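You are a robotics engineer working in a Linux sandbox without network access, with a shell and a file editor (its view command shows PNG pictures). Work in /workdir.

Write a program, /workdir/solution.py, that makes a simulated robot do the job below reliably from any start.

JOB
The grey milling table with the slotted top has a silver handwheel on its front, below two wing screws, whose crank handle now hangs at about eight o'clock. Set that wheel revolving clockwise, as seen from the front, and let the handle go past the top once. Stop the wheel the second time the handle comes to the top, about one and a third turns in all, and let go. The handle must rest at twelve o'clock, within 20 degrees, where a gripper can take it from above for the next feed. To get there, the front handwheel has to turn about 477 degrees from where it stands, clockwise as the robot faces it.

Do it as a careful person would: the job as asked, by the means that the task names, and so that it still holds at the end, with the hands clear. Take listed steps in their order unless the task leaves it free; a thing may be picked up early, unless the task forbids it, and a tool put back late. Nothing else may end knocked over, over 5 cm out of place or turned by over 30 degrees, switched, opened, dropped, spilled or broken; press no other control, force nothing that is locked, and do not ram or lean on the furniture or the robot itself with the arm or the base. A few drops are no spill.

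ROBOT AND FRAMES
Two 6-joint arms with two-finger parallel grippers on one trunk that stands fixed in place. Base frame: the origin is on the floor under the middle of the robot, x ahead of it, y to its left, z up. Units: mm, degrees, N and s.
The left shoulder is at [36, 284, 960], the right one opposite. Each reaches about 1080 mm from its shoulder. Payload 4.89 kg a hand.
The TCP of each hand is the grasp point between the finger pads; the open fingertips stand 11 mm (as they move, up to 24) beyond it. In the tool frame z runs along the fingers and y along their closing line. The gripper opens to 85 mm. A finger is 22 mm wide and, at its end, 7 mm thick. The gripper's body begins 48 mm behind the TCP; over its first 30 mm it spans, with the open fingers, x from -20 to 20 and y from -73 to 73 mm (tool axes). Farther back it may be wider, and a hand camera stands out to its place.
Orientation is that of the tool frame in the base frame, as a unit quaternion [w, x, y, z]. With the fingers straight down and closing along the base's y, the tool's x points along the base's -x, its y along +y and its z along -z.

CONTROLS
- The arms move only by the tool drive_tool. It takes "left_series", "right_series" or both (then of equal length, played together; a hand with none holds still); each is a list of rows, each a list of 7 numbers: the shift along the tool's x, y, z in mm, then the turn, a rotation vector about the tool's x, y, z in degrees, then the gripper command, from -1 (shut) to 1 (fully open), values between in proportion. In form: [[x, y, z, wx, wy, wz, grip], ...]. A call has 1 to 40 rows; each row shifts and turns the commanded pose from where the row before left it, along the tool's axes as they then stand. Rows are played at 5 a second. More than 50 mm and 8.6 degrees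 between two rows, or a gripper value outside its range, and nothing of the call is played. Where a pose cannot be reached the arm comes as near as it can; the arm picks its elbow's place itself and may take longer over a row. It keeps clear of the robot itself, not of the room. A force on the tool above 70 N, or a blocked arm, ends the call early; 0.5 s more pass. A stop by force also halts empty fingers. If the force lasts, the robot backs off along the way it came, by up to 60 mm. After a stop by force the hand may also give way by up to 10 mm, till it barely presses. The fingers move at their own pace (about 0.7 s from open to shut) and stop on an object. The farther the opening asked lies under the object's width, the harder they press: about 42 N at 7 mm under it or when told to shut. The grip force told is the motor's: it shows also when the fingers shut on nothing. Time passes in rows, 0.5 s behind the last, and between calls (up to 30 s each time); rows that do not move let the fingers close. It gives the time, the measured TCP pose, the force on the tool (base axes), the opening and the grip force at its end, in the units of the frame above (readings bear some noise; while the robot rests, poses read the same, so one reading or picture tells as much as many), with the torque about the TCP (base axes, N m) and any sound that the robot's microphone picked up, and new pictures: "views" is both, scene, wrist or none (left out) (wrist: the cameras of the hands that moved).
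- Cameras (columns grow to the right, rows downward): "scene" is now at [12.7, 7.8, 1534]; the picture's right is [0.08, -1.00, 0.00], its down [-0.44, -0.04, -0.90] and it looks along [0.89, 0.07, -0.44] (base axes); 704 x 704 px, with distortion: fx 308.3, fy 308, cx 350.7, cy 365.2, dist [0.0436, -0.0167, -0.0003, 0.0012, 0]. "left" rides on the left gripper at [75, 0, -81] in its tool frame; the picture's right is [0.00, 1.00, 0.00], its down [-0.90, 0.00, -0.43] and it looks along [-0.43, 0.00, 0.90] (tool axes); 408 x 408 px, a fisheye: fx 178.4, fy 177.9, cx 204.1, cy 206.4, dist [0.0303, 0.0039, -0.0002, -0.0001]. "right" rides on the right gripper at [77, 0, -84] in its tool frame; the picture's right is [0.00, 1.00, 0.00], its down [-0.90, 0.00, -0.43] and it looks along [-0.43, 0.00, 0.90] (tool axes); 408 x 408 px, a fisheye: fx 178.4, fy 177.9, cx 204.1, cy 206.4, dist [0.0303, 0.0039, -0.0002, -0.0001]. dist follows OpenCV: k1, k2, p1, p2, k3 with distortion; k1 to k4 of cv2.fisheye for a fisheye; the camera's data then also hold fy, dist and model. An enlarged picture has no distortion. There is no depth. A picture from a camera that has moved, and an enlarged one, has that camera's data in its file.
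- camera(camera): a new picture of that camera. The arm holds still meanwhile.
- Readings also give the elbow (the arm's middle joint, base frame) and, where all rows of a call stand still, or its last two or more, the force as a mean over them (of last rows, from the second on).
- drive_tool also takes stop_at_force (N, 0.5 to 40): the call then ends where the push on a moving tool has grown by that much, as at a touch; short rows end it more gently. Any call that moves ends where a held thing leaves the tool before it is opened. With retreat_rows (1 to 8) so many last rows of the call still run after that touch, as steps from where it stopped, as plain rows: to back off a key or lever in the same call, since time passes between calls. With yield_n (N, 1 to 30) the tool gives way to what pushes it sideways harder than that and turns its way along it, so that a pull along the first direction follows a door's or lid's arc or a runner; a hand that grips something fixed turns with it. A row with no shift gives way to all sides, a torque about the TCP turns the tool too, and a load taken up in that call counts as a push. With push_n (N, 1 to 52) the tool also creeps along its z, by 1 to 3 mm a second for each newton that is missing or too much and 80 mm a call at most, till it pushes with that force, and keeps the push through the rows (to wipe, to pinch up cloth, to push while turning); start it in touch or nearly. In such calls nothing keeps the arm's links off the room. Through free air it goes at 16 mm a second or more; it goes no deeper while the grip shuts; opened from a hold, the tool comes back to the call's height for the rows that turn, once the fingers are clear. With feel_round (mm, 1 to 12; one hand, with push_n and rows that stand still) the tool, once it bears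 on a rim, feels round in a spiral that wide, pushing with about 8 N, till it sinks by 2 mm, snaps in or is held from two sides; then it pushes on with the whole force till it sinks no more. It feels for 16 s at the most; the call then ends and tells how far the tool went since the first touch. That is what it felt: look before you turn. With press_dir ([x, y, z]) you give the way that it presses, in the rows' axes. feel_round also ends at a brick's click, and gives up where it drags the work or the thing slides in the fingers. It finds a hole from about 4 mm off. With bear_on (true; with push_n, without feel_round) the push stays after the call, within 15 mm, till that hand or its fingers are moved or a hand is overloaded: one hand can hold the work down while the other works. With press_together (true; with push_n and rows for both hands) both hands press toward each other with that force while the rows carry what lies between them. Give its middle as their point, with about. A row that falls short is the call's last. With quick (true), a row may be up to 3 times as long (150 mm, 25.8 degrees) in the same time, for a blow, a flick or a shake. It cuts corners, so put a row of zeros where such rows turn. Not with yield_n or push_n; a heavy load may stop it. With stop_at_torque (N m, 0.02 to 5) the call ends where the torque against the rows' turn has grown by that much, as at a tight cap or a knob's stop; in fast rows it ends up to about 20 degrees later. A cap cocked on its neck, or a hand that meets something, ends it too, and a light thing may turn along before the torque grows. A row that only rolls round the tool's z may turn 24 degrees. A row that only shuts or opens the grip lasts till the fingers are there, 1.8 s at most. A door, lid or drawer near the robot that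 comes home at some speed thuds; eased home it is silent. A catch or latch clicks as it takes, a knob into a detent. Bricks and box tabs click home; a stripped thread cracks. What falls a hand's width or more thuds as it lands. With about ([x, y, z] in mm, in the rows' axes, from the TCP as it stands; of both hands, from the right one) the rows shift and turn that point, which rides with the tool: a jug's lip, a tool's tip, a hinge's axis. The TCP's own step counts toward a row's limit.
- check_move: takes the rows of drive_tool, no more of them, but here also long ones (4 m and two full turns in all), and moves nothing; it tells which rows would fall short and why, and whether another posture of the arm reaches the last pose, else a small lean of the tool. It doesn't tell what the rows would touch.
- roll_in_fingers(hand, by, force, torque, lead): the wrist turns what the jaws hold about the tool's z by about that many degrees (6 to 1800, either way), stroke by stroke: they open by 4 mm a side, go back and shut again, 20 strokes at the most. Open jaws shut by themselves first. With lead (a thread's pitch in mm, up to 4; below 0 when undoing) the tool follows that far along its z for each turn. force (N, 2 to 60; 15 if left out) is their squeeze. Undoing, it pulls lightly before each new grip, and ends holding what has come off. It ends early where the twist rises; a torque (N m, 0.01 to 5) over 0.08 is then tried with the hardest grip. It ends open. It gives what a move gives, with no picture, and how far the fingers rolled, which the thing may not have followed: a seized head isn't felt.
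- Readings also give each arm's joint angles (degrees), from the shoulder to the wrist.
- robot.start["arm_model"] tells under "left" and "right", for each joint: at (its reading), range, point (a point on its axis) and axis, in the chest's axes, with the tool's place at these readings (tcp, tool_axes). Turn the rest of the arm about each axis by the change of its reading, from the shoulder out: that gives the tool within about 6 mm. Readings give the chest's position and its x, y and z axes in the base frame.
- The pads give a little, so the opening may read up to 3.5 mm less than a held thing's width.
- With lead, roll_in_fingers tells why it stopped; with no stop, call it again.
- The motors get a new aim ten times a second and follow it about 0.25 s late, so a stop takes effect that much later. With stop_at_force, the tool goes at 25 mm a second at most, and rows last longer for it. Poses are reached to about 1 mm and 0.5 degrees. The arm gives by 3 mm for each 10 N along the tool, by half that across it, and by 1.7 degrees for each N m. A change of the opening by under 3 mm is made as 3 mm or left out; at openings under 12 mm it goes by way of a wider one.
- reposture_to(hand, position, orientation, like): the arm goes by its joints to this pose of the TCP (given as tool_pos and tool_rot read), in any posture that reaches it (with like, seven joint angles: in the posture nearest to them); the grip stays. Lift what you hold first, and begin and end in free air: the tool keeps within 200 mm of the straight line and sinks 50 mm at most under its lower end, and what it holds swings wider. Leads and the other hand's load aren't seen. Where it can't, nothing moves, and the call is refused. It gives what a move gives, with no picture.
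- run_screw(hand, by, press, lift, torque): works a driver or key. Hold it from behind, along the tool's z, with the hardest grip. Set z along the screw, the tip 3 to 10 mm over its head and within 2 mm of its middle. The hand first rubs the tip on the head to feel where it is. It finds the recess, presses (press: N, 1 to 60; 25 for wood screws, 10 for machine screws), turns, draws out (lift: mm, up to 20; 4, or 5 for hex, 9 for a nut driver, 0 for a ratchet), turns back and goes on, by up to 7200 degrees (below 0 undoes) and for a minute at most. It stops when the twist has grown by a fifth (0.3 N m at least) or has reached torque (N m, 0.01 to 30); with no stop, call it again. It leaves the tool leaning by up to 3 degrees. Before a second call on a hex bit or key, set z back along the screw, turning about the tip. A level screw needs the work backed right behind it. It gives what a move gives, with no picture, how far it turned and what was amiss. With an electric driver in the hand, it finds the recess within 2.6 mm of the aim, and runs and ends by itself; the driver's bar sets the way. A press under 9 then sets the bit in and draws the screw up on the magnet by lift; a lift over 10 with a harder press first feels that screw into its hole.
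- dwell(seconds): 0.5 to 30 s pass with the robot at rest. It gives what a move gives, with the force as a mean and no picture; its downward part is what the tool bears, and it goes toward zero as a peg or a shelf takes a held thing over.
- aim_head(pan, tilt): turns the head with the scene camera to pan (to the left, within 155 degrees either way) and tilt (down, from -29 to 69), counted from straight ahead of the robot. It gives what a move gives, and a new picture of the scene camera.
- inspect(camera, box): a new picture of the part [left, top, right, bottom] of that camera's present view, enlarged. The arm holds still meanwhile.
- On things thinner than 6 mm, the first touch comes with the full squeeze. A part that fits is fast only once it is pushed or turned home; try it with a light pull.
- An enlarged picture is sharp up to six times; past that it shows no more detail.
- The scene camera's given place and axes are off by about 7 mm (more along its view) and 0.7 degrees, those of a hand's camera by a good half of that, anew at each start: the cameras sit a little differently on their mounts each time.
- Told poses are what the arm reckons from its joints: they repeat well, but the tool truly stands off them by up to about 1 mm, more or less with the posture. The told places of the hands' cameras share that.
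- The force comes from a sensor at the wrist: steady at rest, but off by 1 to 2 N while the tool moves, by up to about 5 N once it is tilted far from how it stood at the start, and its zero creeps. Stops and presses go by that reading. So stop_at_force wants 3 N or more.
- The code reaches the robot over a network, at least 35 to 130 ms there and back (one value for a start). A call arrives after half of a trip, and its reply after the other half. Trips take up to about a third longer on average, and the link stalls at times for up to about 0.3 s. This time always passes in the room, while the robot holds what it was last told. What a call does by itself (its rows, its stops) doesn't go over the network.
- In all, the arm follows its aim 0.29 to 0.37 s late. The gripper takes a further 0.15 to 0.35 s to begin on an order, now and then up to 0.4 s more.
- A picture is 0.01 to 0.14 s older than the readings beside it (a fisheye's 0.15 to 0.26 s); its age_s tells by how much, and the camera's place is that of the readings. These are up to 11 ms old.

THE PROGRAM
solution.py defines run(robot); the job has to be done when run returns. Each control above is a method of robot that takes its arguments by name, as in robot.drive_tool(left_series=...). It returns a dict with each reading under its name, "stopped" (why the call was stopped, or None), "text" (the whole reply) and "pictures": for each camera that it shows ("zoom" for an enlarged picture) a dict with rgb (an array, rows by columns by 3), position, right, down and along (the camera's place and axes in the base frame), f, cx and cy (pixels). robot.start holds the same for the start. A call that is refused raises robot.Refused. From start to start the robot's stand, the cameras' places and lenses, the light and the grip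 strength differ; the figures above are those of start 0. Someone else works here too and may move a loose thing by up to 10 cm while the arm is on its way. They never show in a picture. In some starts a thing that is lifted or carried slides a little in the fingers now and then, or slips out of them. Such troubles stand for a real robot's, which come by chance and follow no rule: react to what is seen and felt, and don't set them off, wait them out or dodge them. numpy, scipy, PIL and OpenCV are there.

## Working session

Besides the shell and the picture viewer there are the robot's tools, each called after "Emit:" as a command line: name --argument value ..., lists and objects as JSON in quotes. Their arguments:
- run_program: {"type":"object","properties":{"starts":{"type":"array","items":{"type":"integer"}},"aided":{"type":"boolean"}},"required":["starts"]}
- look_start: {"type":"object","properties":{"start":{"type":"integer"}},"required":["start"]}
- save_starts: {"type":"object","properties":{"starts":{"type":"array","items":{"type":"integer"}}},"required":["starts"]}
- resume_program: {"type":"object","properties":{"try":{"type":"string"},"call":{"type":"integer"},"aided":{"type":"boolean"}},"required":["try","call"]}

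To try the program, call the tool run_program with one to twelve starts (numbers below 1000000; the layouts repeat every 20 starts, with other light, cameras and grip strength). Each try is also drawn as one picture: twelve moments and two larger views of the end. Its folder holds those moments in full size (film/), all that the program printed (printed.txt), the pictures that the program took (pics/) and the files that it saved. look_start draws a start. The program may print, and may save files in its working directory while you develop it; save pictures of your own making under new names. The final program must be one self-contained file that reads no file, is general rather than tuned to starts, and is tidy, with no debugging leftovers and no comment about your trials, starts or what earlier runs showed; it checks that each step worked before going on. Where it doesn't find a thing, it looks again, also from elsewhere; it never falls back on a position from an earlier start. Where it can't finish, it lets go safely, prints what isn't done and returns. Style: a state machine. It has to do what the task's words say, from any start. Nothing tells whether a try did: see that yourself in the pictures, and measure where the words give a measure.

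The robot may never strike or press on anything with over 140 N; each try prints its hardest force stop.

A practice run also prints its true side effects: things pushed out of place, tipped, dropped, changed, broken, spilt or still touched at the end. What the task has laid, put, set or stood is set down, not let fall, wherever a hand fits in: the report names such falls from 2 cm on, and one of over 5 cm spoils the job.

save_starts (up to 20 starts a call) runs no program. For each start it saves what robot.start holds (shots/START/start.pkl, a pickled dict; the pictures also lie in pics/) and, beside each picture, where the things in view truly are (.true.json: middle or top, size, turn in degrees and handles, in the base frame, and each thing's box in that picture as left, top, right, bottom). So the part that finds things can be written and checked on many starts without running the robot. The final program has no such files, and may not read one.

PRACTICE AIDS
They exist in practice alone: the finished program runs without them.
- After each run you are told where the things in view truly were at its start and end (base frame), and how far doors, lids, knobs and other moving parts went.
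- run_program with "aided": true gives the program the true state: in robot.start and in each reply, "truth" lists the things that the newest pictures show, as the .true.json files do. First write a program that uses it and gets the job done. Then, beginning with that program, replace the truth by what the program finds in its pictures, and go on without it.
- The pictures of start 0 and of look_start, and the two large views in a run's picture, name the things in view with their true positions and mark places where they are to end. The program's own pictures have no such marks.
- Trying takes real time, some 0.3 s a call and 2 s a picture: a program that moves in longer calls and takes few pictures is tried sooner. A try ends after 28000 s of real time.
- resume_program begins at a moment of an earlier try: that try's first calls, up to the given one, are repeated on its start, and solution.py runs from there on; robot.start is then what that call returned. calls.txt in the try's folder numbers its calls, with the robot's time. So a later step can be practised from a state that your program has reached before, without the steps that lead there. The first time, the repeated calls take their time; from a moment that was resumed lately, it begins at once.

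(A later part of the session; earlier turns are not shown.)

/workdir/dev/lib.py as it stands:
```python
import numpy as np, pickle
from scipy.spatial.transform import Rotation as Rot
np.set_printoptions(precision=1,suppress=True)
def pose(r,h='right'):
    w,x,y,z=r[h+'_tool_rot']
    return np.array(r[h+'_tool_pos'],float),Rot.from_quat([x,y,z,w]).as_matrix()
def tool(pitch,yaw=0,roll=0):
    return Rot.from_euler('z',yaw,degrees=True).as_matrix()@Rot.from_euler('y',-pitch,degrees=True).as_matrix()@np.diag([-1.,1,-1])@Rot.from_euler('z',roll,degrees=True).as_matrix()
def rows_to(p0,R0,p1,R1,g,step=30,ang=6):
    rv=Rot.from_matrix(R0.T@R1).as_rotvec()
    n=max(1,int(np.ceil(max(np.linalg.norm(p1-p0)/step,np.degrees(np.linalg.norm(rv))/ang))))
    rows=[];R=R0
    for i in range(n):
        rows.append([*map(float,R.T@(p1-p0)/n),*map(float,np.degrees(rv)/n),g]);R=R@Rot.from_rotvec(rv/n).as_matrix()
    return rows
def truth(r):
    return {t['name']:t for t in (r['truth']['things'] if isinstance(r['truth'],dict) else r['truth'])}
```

Emit:
run_program --starts '[0]' --aided true

```text
start 0: the program crashed; ended at 44 s after 24 calls; force stops 0; side effects: none; picture: runs/004_start0/film.png
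truly, at the start (base frame, mm): front handwheel middle [797.0, -139.0, 946.0], turned to -0.1 degrees (shut 0.0, open 360.0); front handwheel grip middle [754.0, -108.0, 934.0], turned to 0.0 degrees (shut 0.0, open 360.0); right wing screw middle [863.0, -191.0, 981.0], turned to 0.0 degrees (shut 0.0, open 180.0); flange nut middle [789.0, 250.0, 890.0], turned 77.0 degrees; left wing screw middle [863.0, -100.0, 981.0], turned to 0.0 degrees (shut 0.0, open 180.0); short clamp bolt middle [792.0, 266.0, 891.0], turned 77.0 degrees; short bolt's clamp plate middle [810.0, 281.0, 892.0], slid to 11.0 (shut 0.0, open 66.0); digital caliper middle [811.0, 203.0, 884.0], turned -156.0 degrees; long board middle [887.0, -196.0, 897.0], turned -90.0 degrees; flange nut middle [870.0, 148.0, 895.0], turned -70.0 degrees; long bolt's clamp plate middle [880.0, 151.0, 898.0], slid to 31.5 (shut 0.0, open 76.0); long clamp bolt middle [877.0, 150.0, 896.0], turned -70.0 degrees; caliper slider middle [886.0, 225.0, 889.0], slid to 0.0 (shut 0.0, open 150.0)
truly, at the end (base frame, mm): front handwheel middle [797.0, -139.0, 946.0], turned to 472.0 degrees (shut 0.0, open 360.0); front handwheel grip middle [754.0, -139.0, 979.0], turned to 461.9 degrees (shut 0.0, open 360.0); left wing screw middle [867.0, -100.0, 981.0], turned to 0.0 degrees (shut 0.0, open 180.0); right wing screw middle [867.0, -191.0, 981.0], turned to 0.0 degrees (shut 0.0, open 180.0); long board middle [887.0, -196.0, 897.0], turned -90.0 degrees; cross slide table middle [943.0, -145.0, 940.0], turned -90.0 degrees; slotted table middle [969.0, -161.0, 995.0], slid to -0.0 (shut -95.0, open 115.0); saddle middle [968.0, -145.0, 966.0], slid to 3.9 (shut -25.0, open 75.0); mitred board middle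 [976.0, -118.0, 897.0], turned -90.0 degrees; narrow bench drawer middle [900.0, -48.0, 773.0], slid to 0.0 (shut 0.0, open 300.0); flange nut middle [870.0, 148.0, 895.0], turned -70.0 degrees; long bolt's clamp plate middle [879.0, 151.0, 897.0], slid to 32.5 (shut 0.0, open 76.0); flange nut middle [789.0, 250.0, 890.0], turned 77.0 degrees; long clamp bolt middle [877.0, 150.0, 896.0], turned -70.0 degrees; short clamp bolt middle [792.0, 266.0, 891.0], turned 77.0 degrees; digital caliper middle [811.0, 203.0, 884.0], turned -156.0 degrees
truly, parts that move: front handwheel turns from 0 (shut) to 360 (open) degrees: -0.1 at the start, -0.1 to 472 on the way, 472 at the end; front handwheel grip turns from 0 (shut) to 360 (open) degrees: 0 at the start, -8.4 to 461.9 on the way, 461.9 at the end; right wing screw turns from 0 (shut) to 180 (open) degrees: 0 at the start, 0 to 0 on the way, 0 at the end; left wing screw turns from 0 (shut) to 180 (open) degrees: 0 at the start, 0 to 0 on the way, 0 at the end; short bolt's clamp plate slides from 0 (shut) to 66 (open) mm: 11 at the start, 11 to 11 on the way, 11 at the end; long bolt's clamp plate slides from 0 (shut) to 76 (open) mm: 31.5 at the start, 31.5 to 32.5 on the way, 32.5 at the end; caliper slider slides from 0 (shut) to 150 (open) mm: 0 at the start, 0 to 0 on the way, 0 at the end; saddle slides from -25 (shut) to 75 (open) mm: -0 at the start, -0 to 3.9 on the way, 3.9 at the end
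1, 0.42, -0.21] 15.6 41.7 None 132.9 123.1
a=68 want [-58.4 -30.2  19.3] 23.0 [-58.1 -28.9  19.9] [0.216, -0.001, 0.976, 0.002] F [-0.6, 6.9, -0.4] T [-0.2, -0.17, -0.31] 15.6 42.1 None 175.8 166.0
a=113 want [-58.4 -29.8  -5.6] 25.2 [-57.9 -30.   -5.5] [0.216, -0.001, 0.976, 0.0] F [0.2, 0.5, 1.2] T [-0.18, -0.48, -0.11] 15.6 41.4 None 221.9 212.2
a=158 want [-58.4 -12.  -22.9] 27.4 [-57.9 -12.4 -24.1] [0.217, -0.001, 0.976, 0.0] F [-1.2, -1.3, -0.7] T [-0.2, -0.25, -0.14] 15.6 42.0 None 268.2 258.5
a=203 want [-58.4  12.9 -22.6] 29.5 [-58.1  12.2 -24.6] [0.216, -0.001, 0.976, -0.001] F [-0.3, -1.4, -1.5] T [-0.13, 0.08, -0.15] 15.6 42.3 None 312.9 303.1
a=248 want [-58.4  30.2  -4.8] 31.6 [-58.2  30.6  -6.7] [0.216, 0.0, 0.976, 0.0] F [0.4, 0.7, -2.5] T [-0.19, 0.26, -0.21] 15.6 41.8 None 359.3 349.4
a=293 want [-58.4  29.8  20.1] 33.7 [-57.8  30.3  18.6] [0.216, 0.0, 0.976, 0.0] F [-0.8, 2.6, -3.5] T [-0.14, -0.31, -0.18] 15.6 42.3 None 405.1 395.1
a=338 want [-58.4  12.   37.4] 35.8 [-57.9  12.4  36. ] [0.216, 0.0, 0.976, 0.001] F [-0.5, 3.8, -3.5] T [-0.18, -0.31, -0.15] 15.6 42.2 None 450.1 440.0
a=360 want [-58.4   0.   39.8] 37.9 [-57.7   0.2  38.3] [0.216, 0.0, 0.976, 0.001] F [-1.2, 3.4, -4.2] T [-0.13, -0.36, -0.13] 15.6 41.7 None 472.0 461.9
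open 40.3 [-57.7   0.2  38.3] [0.216, 0.0, 0.976, 0.0] F [-0.2, 1.5, 0.1] T [-0.17, -0.05, -0.11] 50.8 0.1 None 472.0 461.9
go 42.2 [-84.   -0.1  95.3] [0.216, 0.0, 0.976, 0.0] F [0.0, 2.2, -0.4] T [-0.25, -0.07, -0.16] 50.8 0.0 None 472.0 461.9
go 43.7 [-110.8   -0.3   69.6] [0.384, -0.002, 0.923, 0.0] F [0.5, 4.3, 0.6] T [-0.36, 0.04, -0.48] 84.8 0.2 None 472.0 461.9
Traceback (most recent call last):
  File "solution.py", line 50, in run
    z=robot.inspect(camera='right',box=[154,150,254,250]);out['end']=z['pictures']['zoom'];r=z;log('end')
                                                                                               ~~~^^^^^^^
  File "solution.py", line 24, in log
    print(tag,r['clock'],np.array(r['right_tool_pos'])-c,r['right_tool_rot'],'F',r['right_contact_force'],'T',r['right_torque'],r['right_finger_gap'],r['right_finger_force'],r['stopped'],T.get('front handwheel',{}).get('now'),T.get('front handwheel grip',{}).get('now'))
              ~^^^^^^^^^
KeyError: 'clock'
```

```bash
cd /workdir; cat runs/004_start0/printed.txt | cut -c1-220 | head -60; ls runs/004_start0/pics; python3 - <<'E'
import cv2,glob,numpy as np
f=sorted(glob.glob('/workdir/runs/004_start0/pics/*right.png'))[1:]+glob.glob('/workdir/runs/004_start0/pics/*zoom.png')
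ims=[cv2.imread(x) for x in f];print(len(ims))
sel=[ims[i] for i in (0,1,3,5,7,8,12,13)]
cv2.imwrite('/workdir/dev/m2.png',np.vstack([np.hstack(sel[:4]),np.hstack(sel[4:])]))
E
```

```text
go 2.5 [-84.1  29.8  50. ] [0.216, 0.002, 0.976, 0.0] F [-0.2, 1.3, -0.3] T [-0.15, -0.07, -0.1] 51.2 0.0 None -0.1 0.0
go 4.4 [-58.2  33.3  -5.3] [0.216, -0.003, 0.976, 0.001] F [0.2, 1.5, 0.4] T [-0.17, 0.04, -0.11] 51.2 0.1 None -0.1 0.0
tare 5.7 [-58.2  33.2  -5.2] [0.216, -0.003, 0.976, 0.001] F [0.2, 1.8, 0.7] T [-0.2, 0.05, -0.12] 51.2 0.1 None -0.1 0.0
shut 7.4 [-58.   31.   -5.7] [0.215, -0.002, 0.977, -0.001] F [0.3, -3.3, -0.1] T [-0.25, -0.26, -0.23] 15.6 42.0 None 1.1 -7.9
clock: 7.4
left_tool_pos: [523.3, 200.6, 1145.8]
left_tool_rot: [0.0, 0.0, 1.0, 0.0]
left_contact_force: [0.2, 0.2, -0.2]
left_mean force: [0.21, 0.17, -0.05]
left_torque: [-0.02, 0.03, 0.0]
left_finger_gap: 85.2
left_finger_force: 0.0
left_joint angles: [10.1, 0.4, 0.0, 89.2, 89.6, 90.0, 10.1]
left_elbow: [61.1, 413.0, 1385.0]
right_tool_pos: [739.0, -108.0, 940.3]
right_tool_rot: [0.215, -0.002, 0.977, -0.001]
right_contact_force: [0.3, -3.3, -0.1]
right_mean force: [-0.17, -1.65, 0.14]
right_torque: [-0.25, -0.26, -0.23]
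right_finger_gap: 15.6
right_finger_force: 42.0
right_joint angles: [16.6, 30.8, 0.0, 90.9, 145.6, 97.0, 15.0]
right_elbow: [265.9, -351.0, 1324.8]
right joints allow a turn about the tool's z of: [160.0, -190.0]
chest position: [-0.0, -0.2, 959.9]
chest axes: [[1.0, 0.0, 0.0], [0.0, 1.0, 0.0002], [0.0, -0.0002, 1.0]]
head pan, tilt: [4.5, 26.3]
hold 8.7 [-58.   31.1  -5.7] [0.215, -0.001, 0.977, -0.001] F [-0.7, -3.2, 0.2] T [-0.28, 0.34, -0.26] 15.6 41.7 None 1.2 -7.9
hold 10.0 [-58.   31.1  -5.7] [0.215, -0.001, 0.977, -0.001] F [-0.9, -3.1, 0.2] T [-0.25, -0.24, -0.29] 15.6 41.7 None 1.2 -8.0
shift 11.5 [-58.   31.2  -5.7] [0.215, -0.001, 0.977, -0.001] F [0.5, -2.7, -0.2] T [-0.27, 0.06, -0.24] 15.6 42.0 None 1.2 -8.0
shift 13.0 [-58.   31.2  -5.7] [0.216, 0.0, 0.976, 0.001] F [0.8, 2.1, 0.7] T [-0.23, 0.38, -0.35] 15.6 41.5 None 1.2 -8.2
shift 14.5 [-58.   31.1  -5.7] [0.216, 0.0, 0.976, 0.001] F [1.7, 5.1, -0.2] T [-0.22, -0.28, -0.31] 15.6 42.1 None 1.2 -8.4
a=-67 want [-58.4  29.8  20.1] 16.6 [-57.7  30.3  18.6] [0.215, -0.001, 0.977, 0.001] F [-0.7, 2.1, -3.6] T [-0.17, -0.11, -0.23] 15.6 41.8 None 45.1 35.5
a=-22 want [-58.4  12.   37.4] 18.8 [-58.1  11.9  36.1] [0.215, -0.001, 0.977, 0.001] F [0.6, 4.0, -4.1] T [-0.2, -0.35, -0.25] 15.6 41.3 None 90.7 81.0
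a=23 want [-58.4 -12.9  37.1] 20.9 [-57.9 -11.2  36. ] [0.215, 0.0, 0.977, 0.002] F [0.4, 4.9, -1.4] T [-0.1, 0.42, -0.21] 15.6 41.7 None 132.9 123.1
a=68 want [-58.4 -30.2  19.3] 23.0 [-58.1 -28.9  19.9] [0.216, -0.001, 0.976, 0.002] F [-0.6, 6.9, -0.4] T [-0.2, -0.17, -0.31] 15.6 42.1 None 175.8 166.0
a=113 want [-58.4 -29.8  -5.6] 25.2 [-57.9 -30.   -5.5] [0.216, -0.001, 0.976, 0.0] F [0.2, 0.5, 1.2] T [-0.18, -0.48, -0.11] 15.6 41.4 None 221.9 212.2
a=158 want [-58.4 -12.  -22.9] 27.4 [-57.9 -12.4 -24.1] [0.217, -0.001, 0.976, 0.0] F [-1.2, -1.3, -0.7] T [-0.2, -0.25, -0.14] 15.6 42.0 None 268.2 258.5
a=203 want [-58.4  12.9 -22.6] 29.5 [-58.1  12.2 -24.6] [0.216, -0.001, 0.976, -0.001] F [-0.3, -1.4, -1.5] T [-0.13, 0.08, -0.15] 15.6 42.3 None 312.9 303.1
a=248 want [-58.4  30.2  -4.8] 31.6 [-58.2  30.6  -6.7] [0.216, 0.0, 0.976, 0.0] F [0.4, 0.7, -2.5] T [-0.19, 0.26, -0.21] 15.6 41.8 None 359.3 349.4
a=293 want [-58.4  29.8  20.1] 33.7 [-57.8  30.3  18.6] [0.216, 0.0, 0.976, 0.0] F [-0.8, 2.6, -3.5] T [-0.14, -0.31, -0.18] 15.6 42.3 None 405.1 395.1
a=338 want [-58.4  12.   37.4] 35.8 [-57.9  12.4  36. ] [0.216, 0.0, 0.976, 0.001] F [-0.5, 3.8, -3.5] T [-0.18, -0.31, -0.15] 15.6 42.2 None 450.1 440.0
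a=360 want [-58.4   0.   39.8] 37.9 [-57.7   0.2  38.3] [0.216, 0.0, 0.976, 0.001] F [-1.2, 3.4, -4.2] T [-0.13, -0.36, -0.13] 15.6 41.7 None 472.0 461.9
open 40.3 [-57.7   0.2  38.3] [0.216, 0.0, 0.976, 0.0] F [-0.2, 1.5, 0.1] T [-0.17, -0.05, -0.11] 50.8 0.1 None 472.0 461.9
go 42.2 [-84.   -0.1  95.3] [0.216, 0.0, 0.976, 0.0] F [0.0, 2.2, -0.4] T [-0.25, -0.07, -0.16] 50.8 0.0 None 472.0 461.9
go 43.7 [-110.8   -0.3   69.6] [0.384, -0.002, 0.923, 0.0] F [0.5, 4.3, 0.6] T [-0.36, 0.04, -0.48] 84.8 0.2 None 472.0 461.9
Traceback (most recent call last):
  File "solution.py", line 50, in run
    z=robot.inspect(camera='right',box=[154,150,254,250]);out['end']=z['pictures']['zoom'];r=z;log('end')
                                                                                               ~~~^^^^^^^
  File "solution.py", line 24, in log
    print(tag,r['clock'],np.array(r['right_tool_pos'])-c,r['right_tool_rot'],'F',r['right_contact_force'],'T',r['right_torque'],r['right_finger_gap'],r['right_finger_force'],r['stopped'],T.get('front handwheel',{}).get('
              ~^^^^^^^^^
KeyError: 'clock'
000_left.json
000_left.png
000_right.json
000_right.png
000_scene.json
000_scene.png
003_right.json
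003_right.png
006_right.json
006_right.png
012_right.json
012_right.png
014_right.json
014_right.png
015_right.json
015_right.png
016_right.json
016_right.png
018_right.json
018_right.png
019_right.json
019_right.png
020_right.json
020_right.png
022_right.json
022_right.png
023_right.json
023_right.png
024_right.json
024_right.png
026_right.json
026_right.png
031_zoom.json
031_zoom.png
14
```

View /workdir/dev/m2.png

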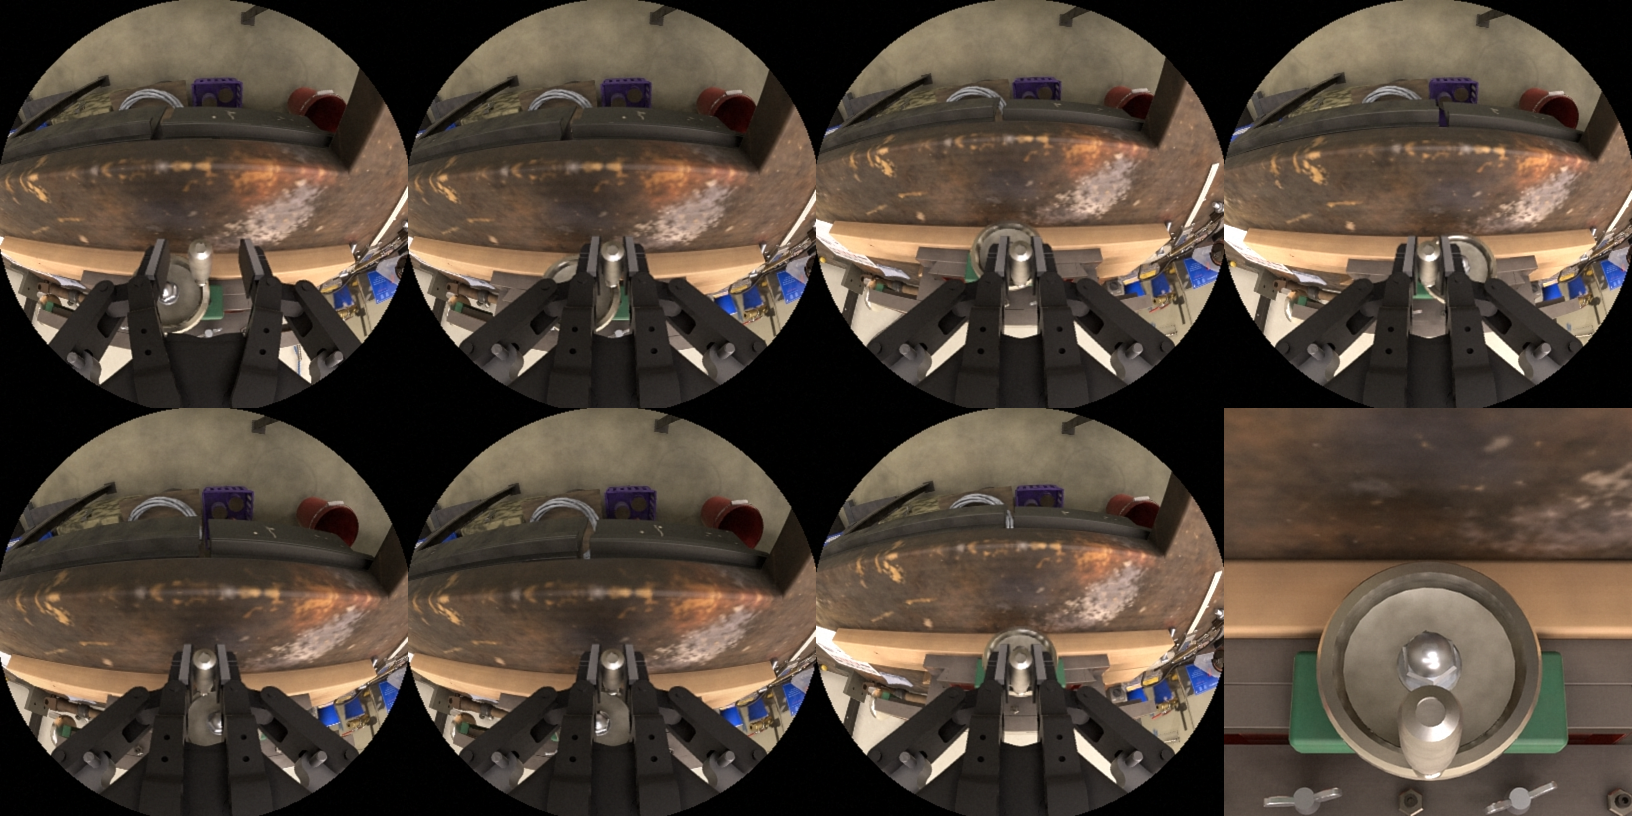

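```bash
cd /workdir; cat dev/lib.py > solution.py; cat >> solution.py <<'E'
def run(robot):
    r=robot.start
    T0=truth(r)['front handwheel']
    c=np.array(T0['centre']);rim=c+[-10,0,0]
    out={'start':robot.start,'views':[]}
    p0,R0=pose(r);P=r['pictures']['right']
    camR=R0.T@np.column_stack([P['right'],P['down'],P['along']]);camp=R0.T@(P['position']-p0)
    rng=np.random.default_rng(int(abs(p0.sum()*1000+P['f']*77)))
    def go(p,R,g=1,step=35,**k):
        nonlocal r
        r=robot.drive_tool(right_series=rows_to(*pose(r),np.array(p,float),R,g,step,8),views='none',**k)
        print(r['stopped'],np.array(r['right_tool_pos'])-p,r['right_joint angles'])
    def view(dist,az,el,roll,ang):
        a,e=np.radians([az,el]);al=np.array([np.cos(e)*np.cos(a),np.cos(e)*np.sin(a),-np.sin(e)])
        ri=np.cross([0,0,1],al);ri/=np.linalg.norm(ri)
        Rc=np.column_stack([ri,np.cross(al,ri),al])@Rot.from_euler('z',roll,degrees=True).as_matrix()
        R=Rc@camR.T;aim=rim+[-15,0,0]+rng.normal(0,2,3);p=aim-dist*al-R@camp
        go(p,R)
        h=P['f']*np.arctan(75/dist)
        z=robot.inspect(camera='right',box=[int(P['cx']-h),int(P['cy']-h),int(P['cx']+h),int(P['cy']+h)])
        out['views'].append(dict(pic=z['pictures']['zoom'],pose=pose(r),angle=ang,spec=(dist,az,el,roll)))
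    go([480,-380,1160],tool(0))
    S=robot.camera(camera='scene')['pictures']['scene'];out['scene']=S
    d=c-S['position'];u=S['cx']+S['f']*(d@S['right'])/(d@S['along']);v=S['cy']+S['f']*(d@S['down'])/(d@S['along'])
    out['zoom']=robot.inspect(camera='scene',box=[int(u-58),int(v-58),int(u+59),int(v+59)])['pictures']['zoom'];out['c']=c
    specs=[(240,25,35,30),(220,0,18,0),(220,-15,40,-30)]
    for s in specs: view(*s,-111.7)
    R=tool(25)
    def at(a): return c+[-55,-32.5*np.sin(np.radians(a)),32.5*np.cos(np.radians(a))]-8*R[:,2]
    a=-111.7;b=rng.choice([rng.uniform(-90,230),rng.uniform(-10,10)],p=[.7,.3])
    go(at(a)-60*R[:,2],R,0.2)
    go(at(a),R,0.2,step=15)
    r=robot.drive_tool(right_series=[[0]*6+[-1]],views='none')
    A=np.linspace(a,b,int((b-a)/10)+2)
    r=robot.drive_tool(right_series=[[*map(float,R.T@(at(A[i+1])-at(A[i]))),0,0,0,-1] for i in range(len(A)-1)],views='none')
    r=robot.drive_tool(right_series=[[0]*6+[0.2]],views='none')
    go(at(b)+[-50,0,0],R,0.2,step=15)
    go(c+[-110,0,100],R,0.2)
    ang=truth(robot.camera(camera='right'))['front handwheel']['now']-111.7
    for s in specs[::-1]: view(*s,ang)
    pickle.dump(out,open('out.pkl','wb'))
E
```

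```text
(no output)
```

Emit:
run_program --starts '[21,22]' --aided true

```text
start 21: the program ran to its end; ended at 25 s after 23 calls; force stops 0; side effects: none; picture: runs/005_start21/film.png
truly, at the start (base frame, mm): front handwheel middle [747.0, -89.0, 946.0], turned to -0.1 degrees (shut 0.0, open 360.0); flange nut middle [739.0, 300.0, 890.0], turned 77.0 degrees; short clamp bolt middle [742.0, 316.0, 891.0], turned 77.0 degrees; digital caliper middle [761.0, 253.0, 884.0], turned -156.0 degrees; short bolt's clamp plate middle [760.0, 331.0, 892.0], slid to 11.0 (shut 0.0, open 66.0); flange nut middle [820.0, 198.0, 895.0], turned -70.0 degrees; long bolt's clamp plate middle [830.0, 201.0, 898.0], slid to 31.5 (shut 0.0, open 76.0); long clamp bolt middle [827.0, 200.0, 896.0], turned -70.0 degrees; caliper slider middle [836.0, 275.0, 889.0], slid to 0.0 (shut 0.0, open 150.0); spanner middle [878.0, 334.0, 884.0], turned -22.0 degrees; front handwheel grip middle [704.0, -58.0, 934.0], turned to 0.0 degrees (shut 0.0, open 360.0); tin lid middle [908.0, 233.0, 893.0], turned -90.0 degrees; small plastic bag middle [806.0, 441.0, 883.0]; grease tin middle [908.0, 233.0, 887.0], turned -90.0 degrees; long-nose pliers middle [916.0, 317.0, 893.0], turned -22.0 degrees; pliers arm middle [907.0, 329.0, 892.0], turned to 0.0 degrees (shut 0.0, open 28.0)
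truly, at the end (base frame, mm): front handwheel middle [747.0, -89.0, 946.0], turned to 160.3 degrees (shut 0.0, open 360.0); front handwheel grip middle [704.0, -113.0, 968.0], turned to 159.0 degrees (shut 0.0, open 360.0); right wing screw middle [815.0, -141.0, 981.0], turned to 0.0 degrees (shut 0.0, open 180.0); left wing screw middle [815.0, -50.0, 981.0], turned to 0.0 degrees (shut 0.0, open 180.0); flange nut middle [739.0, 300.0, 890.0], turned 77.0 degrees; short clamp bolt middle [742.0, 316.0, 891.0], turned 77.0 degrees; digital caliper middle [761.0, 253.0, 884.0], turned -156.0 degrees; short bolt's clamp plate middle [760.0, 331.0, 892.0], slid to 11.0 (shut 0.0, open 66.0); long board middle [837.0, -146.0, 897.0], turned -90.0 degrees; flange nut middle [820.0, 198.0, 895.0], turned -70.0 degrees; long bolt's clamp plate middle [830.0, 201.0, 898.0], slid to 31.7 (shut 0.0, open 76.0); long clamp bolt middle [827.0, 200.0, 896.0], turned -70.0 degrees; caliper slider middle [836.0, 275.0, 889.0], slid to 0.0 (shut 0.0, open 150.0); slotted table middle [916.0, -112.0, 995.0], slid to -0.0 (shut -95.0, open 115.0); cross slide table middle [893.0, -95.0, 940.0], turned -90.0 degrees; saddle middle [915.0, -95.0, 966.0], slid to 1.3 (shut -25.0, open 75.0)
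truly, parts that move: front handwheel turns from 0 (shut) to 360 (open) degrees: -0.1 at the start, -0.4 to 160.3 on the way, 160.3 at the end; short bolt's clamp plate slides from 0 (shut) to 66 (open) mm: 11 at the start, 11 to 11 on the way, 11 at the end; long bolt's clamp plate slides from 0 (shut) to 76 (open) mm: 31.5 at the start, 31.5 to 31.7 on the way, 31.7 at the end; caliper slider slides from 0 (shut) to 150 (open) mm: 0 at the start, 0 to 0 on the way, 0 at the end; front handwheel grip turns from 0 (shut) to 360 (open) degrees: 0 at the start, -1.8 to 159 on the way, 159 at the end; pliers arm turns from 0 (shut) to 28 (open) degrees: 0 at the start, 0 to 0 on the way, 0 at the end; right wing screw turns from 0 (shut) to 180 (open) degrees: 0 at the start, 0 to 0 on the way, 0 at the end; left wing screw turns from 0 (shut) to 180 (open) degrees: 0 at the start, 0 to 0 on the way, 0 at the end
None [-0.2  0.1 -0.4] [-13.2, -12.5, 0.0, 98.6, 86.2, 89.8, -13.2]
None [-0.5 -0.3 -0.8] [4.8, 9.5, 0.0, 108.2, 144.5, 67.9, 9.2]
None [ 0.1  0.6 -0.7] [25.0, 17.4, 0.0, 113.7, 174.8, 107.6, 18.0]
None [-0.3 -0.4  0.4] [29.7, 26.3, 0.0, 80.3, 118.2, 118.2, 17.3]
None [-0.2 -0.3 -0.1] [23.3, 22.4, 0.0, 94.4, 139.7, 99.8, 21.4]
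None [-0.2  0.5 -0. ] [22.3, 28.5, 0.0, 94.5, 146.6, 99.1, 20.6]
None [-0.6  0.3  0.3] [19.2, 17.6, 0.0, 105.2, 146.8, 98.1, 17.4]
None [ 0.9 -0.5 -0.1] [21.4, 14.8, 0.0, 96.9, 134.8, 98.8, 19.6]
None [0.  1.1 0.4] [29.7, 26.4, 0.0, 79.8, 117.3, 118.3, 17.4]
None [ 0.  -0.1  0.2] [25.2, 17.6, 0.0, 113.3, 174.5, 107.8, 18.2]
None [-0.7 -0.  -0.1] [5.0, 9.4, 0.0, 108.4, 145.4, 67.6, 9.6]

start 22: the program ran to its end; ended at 25 s after 23 calls; force stops 0; side effects: none; picture: runs/005_start22/film.png
truly, at the start (base frame, mm): front handwheel middle [797.0, -89.0, 946.0], turned to -0.1 degrees (shut 0.0, open 360.0); front handwheel grip middle [754.0, -58.0, 934.0], turned to 0.0 degrees (shut 0.0, open 360.0); flange nut middle [789.0, 300.0, 890.0], turned 77.0 degrees; short clamp bolt middle [792.0, 316.0, 891.0], turned 77.0 degrees; right wing screw middle [864.0, -141.0, 981.0], turned to 0.0 degrees (shut 0.0, open 180.0); short bolt's clamp plate middle [810.0, 332.0, 892.0], slid to 11.0 (shut 0.0, open 66.0); left wing screw middle [864.0, -50.0, 981.0], turned to 0.0 degrees (shut 0.0, open 180.0); digital caliper middle [811.0, 253.0, 884.0], turned -156.0 degrees; flange nut middle [870.0, 198.0, 895.0], turned -70.0 degrees; long board middle [888.0, -146.0, 897.0], turned -90.0 degrees; long bolt's clamp plate middle [880.0, 201.0, 898.0], slid to 31.5 (shut 0.0, open 76.0); long clamp bolt middle [877.0, 200.0, 896.0], turned -70.0 degrees; caliper slider middle [886.0, 275.0, 889.0], slid to 0.0 (shut 0.0, open 150.0); small plastic bag middle [856.0, 441.0, 883.0]
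truly, at the end (base frame, mm): front handwheel middle [797.0, -89.0, 946.0], turned to 28.5 degrees (shut 0.0, open 360.0); front handwheel grip middle [754.0, -56.0, 950.0], turned to 23.4 degrees (shut 0.0, open 360.0); right wing screw middle [864.0, -141.0, 981.0], turned to 0.0 degrees (shut 0.0, open 180.0); left wing screw middle [864.0, -50.0, 981.0], turned to 0.0 degrees (shut 0.0, open 180.0); long board middle [888.0, -146.0, 897.0], turned -90.0 degrees; slotted table middle [965.0, -111.0, 995.0], slid to -0.0 (shut -95.0, open 115.0); cross slide table middle [943.0, -95.0, 940.0], turned -90.0 degrees; saddle middle [964.0, -94.0, 966.0], slid to 0.2 (shut -25.0, open 75.0); mitred board middle [976.0, -68.0, 897.0], turned -90.0 degrees; flange nut middle [789.0, 300.0, 890.0], turned 77.0 degrees; end handwheel middle [965.0, -378.0, 989.0], turned to 0.0 degrees (shut 0.0, open 360.0); short clamp bolt middle [792.0, 316.0, 891.0], turned 77.0 degrees; narrow bench drawer middle [900.0, 2.0, 773.0], slid to 0.0 (shut 0.0, open 300.0); short bolt's clamp plate middle [810.0, 332.0, 892.0], slid to 11.0 (shut 0.0, open 66.0); wide bench drawer middle [891.0, -318.0, 768.0], slid to 0.0 (shut 0.0, open 300.0); digital caliper middle [811.0, 253.0, 884.0], turned -156.0 degrees
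truly, parts that move: front handwheel turns from 0 (shut) to 360 (open) degrees: -0.1 at the start, -0.9 to 28.5 on the way, 28.5 at the end; front handwheel grip turns from 0 (shut) to 360 (open) degrees: 0 at the start, -4.7 to 24.4 on the way, 23.4 at the end; right wing screw turns from 0 (shut) to 180 (open) degrees: 0 at the start, 0 to 0 on the way, 0 at the end; short bolt's clamp plate slides from 0 (shut) to 66 (open) mm: 11 at the start, 11 to 11 on the way, 11 at the end; left wing screw turns from 0 (shut) to 180 (open) degrees: 0 at the start, 0 to 0 on the way, 0 at the end; long bolt's clamp plate slides from 0 (shut) to 76 (open) mm: 31.5 at the start, 31.5 to 31.6 on the way, 31.6 at the end; caliper slider slides from 0 (shut) to 150 (open) mm: 0 at the start, 0 to 0 on the way, 0 at the end; slotted table slides from -95 (shut) to 115 (open) mm: -0 at the start, -0 to -0 on the way, -0 at the end
None [-0.7  0.3  0.6] [-13.1, -12.5, 0.0, 98.4, 85.9, 89.8, -13.1]
None [ 0.2 -0.5 -2. ] [4.7, 15.6, 0.0, 100.4, 142.8, 67.5, 8.8]
None [ 0.4 -0.7  0.3] [22.7, 21.6, 0.0, 107.8, 174.1, 106.2, 15.8]
None [ 0.2  0.4 -0.6] [27.5, 32.1, 0.0, 71.7, 115.8, 117.8, 15.3]
None [0.6 0.4 0.2] [21.5, 27.5, 0.0, 86.9, 137.9, 98.7, 19.2]
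None [-1.1 -0.8  0.3] [20.7, 33.3, 0.0, 86.4, 143.4, 98.6, 19.0]
None [ 0.5 -0.3 -0.7] [22.5, 27.5, 0.0, 93.1, 143.9, 99.4, 20.0]
None [-0.7  0.1  0.4] [19.9, 20.0, 0.0, 89.9, 133.6, 98.6, 18.5]
None [0.2 0.3 0.2] [27.5, 31.7, 0.0, 72.3, 116.5, 117.5, 15.0]
None [ 0.1 -0.5 -0.1] [23.3, 22.1, 0.0, 106.4, 172.5, 106.8, 16.4]
None [0.3 0.7 0.2] [4.5, 15.6, 0.0, 100.1, 143.1, 67.0, 8.8]
```

```bash
cd /workdir; sed -i "s/^        print(r\['stopped'\].*/        if r['stopped']: print(r['stopped'])/" solution.py; grep -n "stopped" solution.py
```

```text
29:        if r['stopped']: print(r['stopped'])
```

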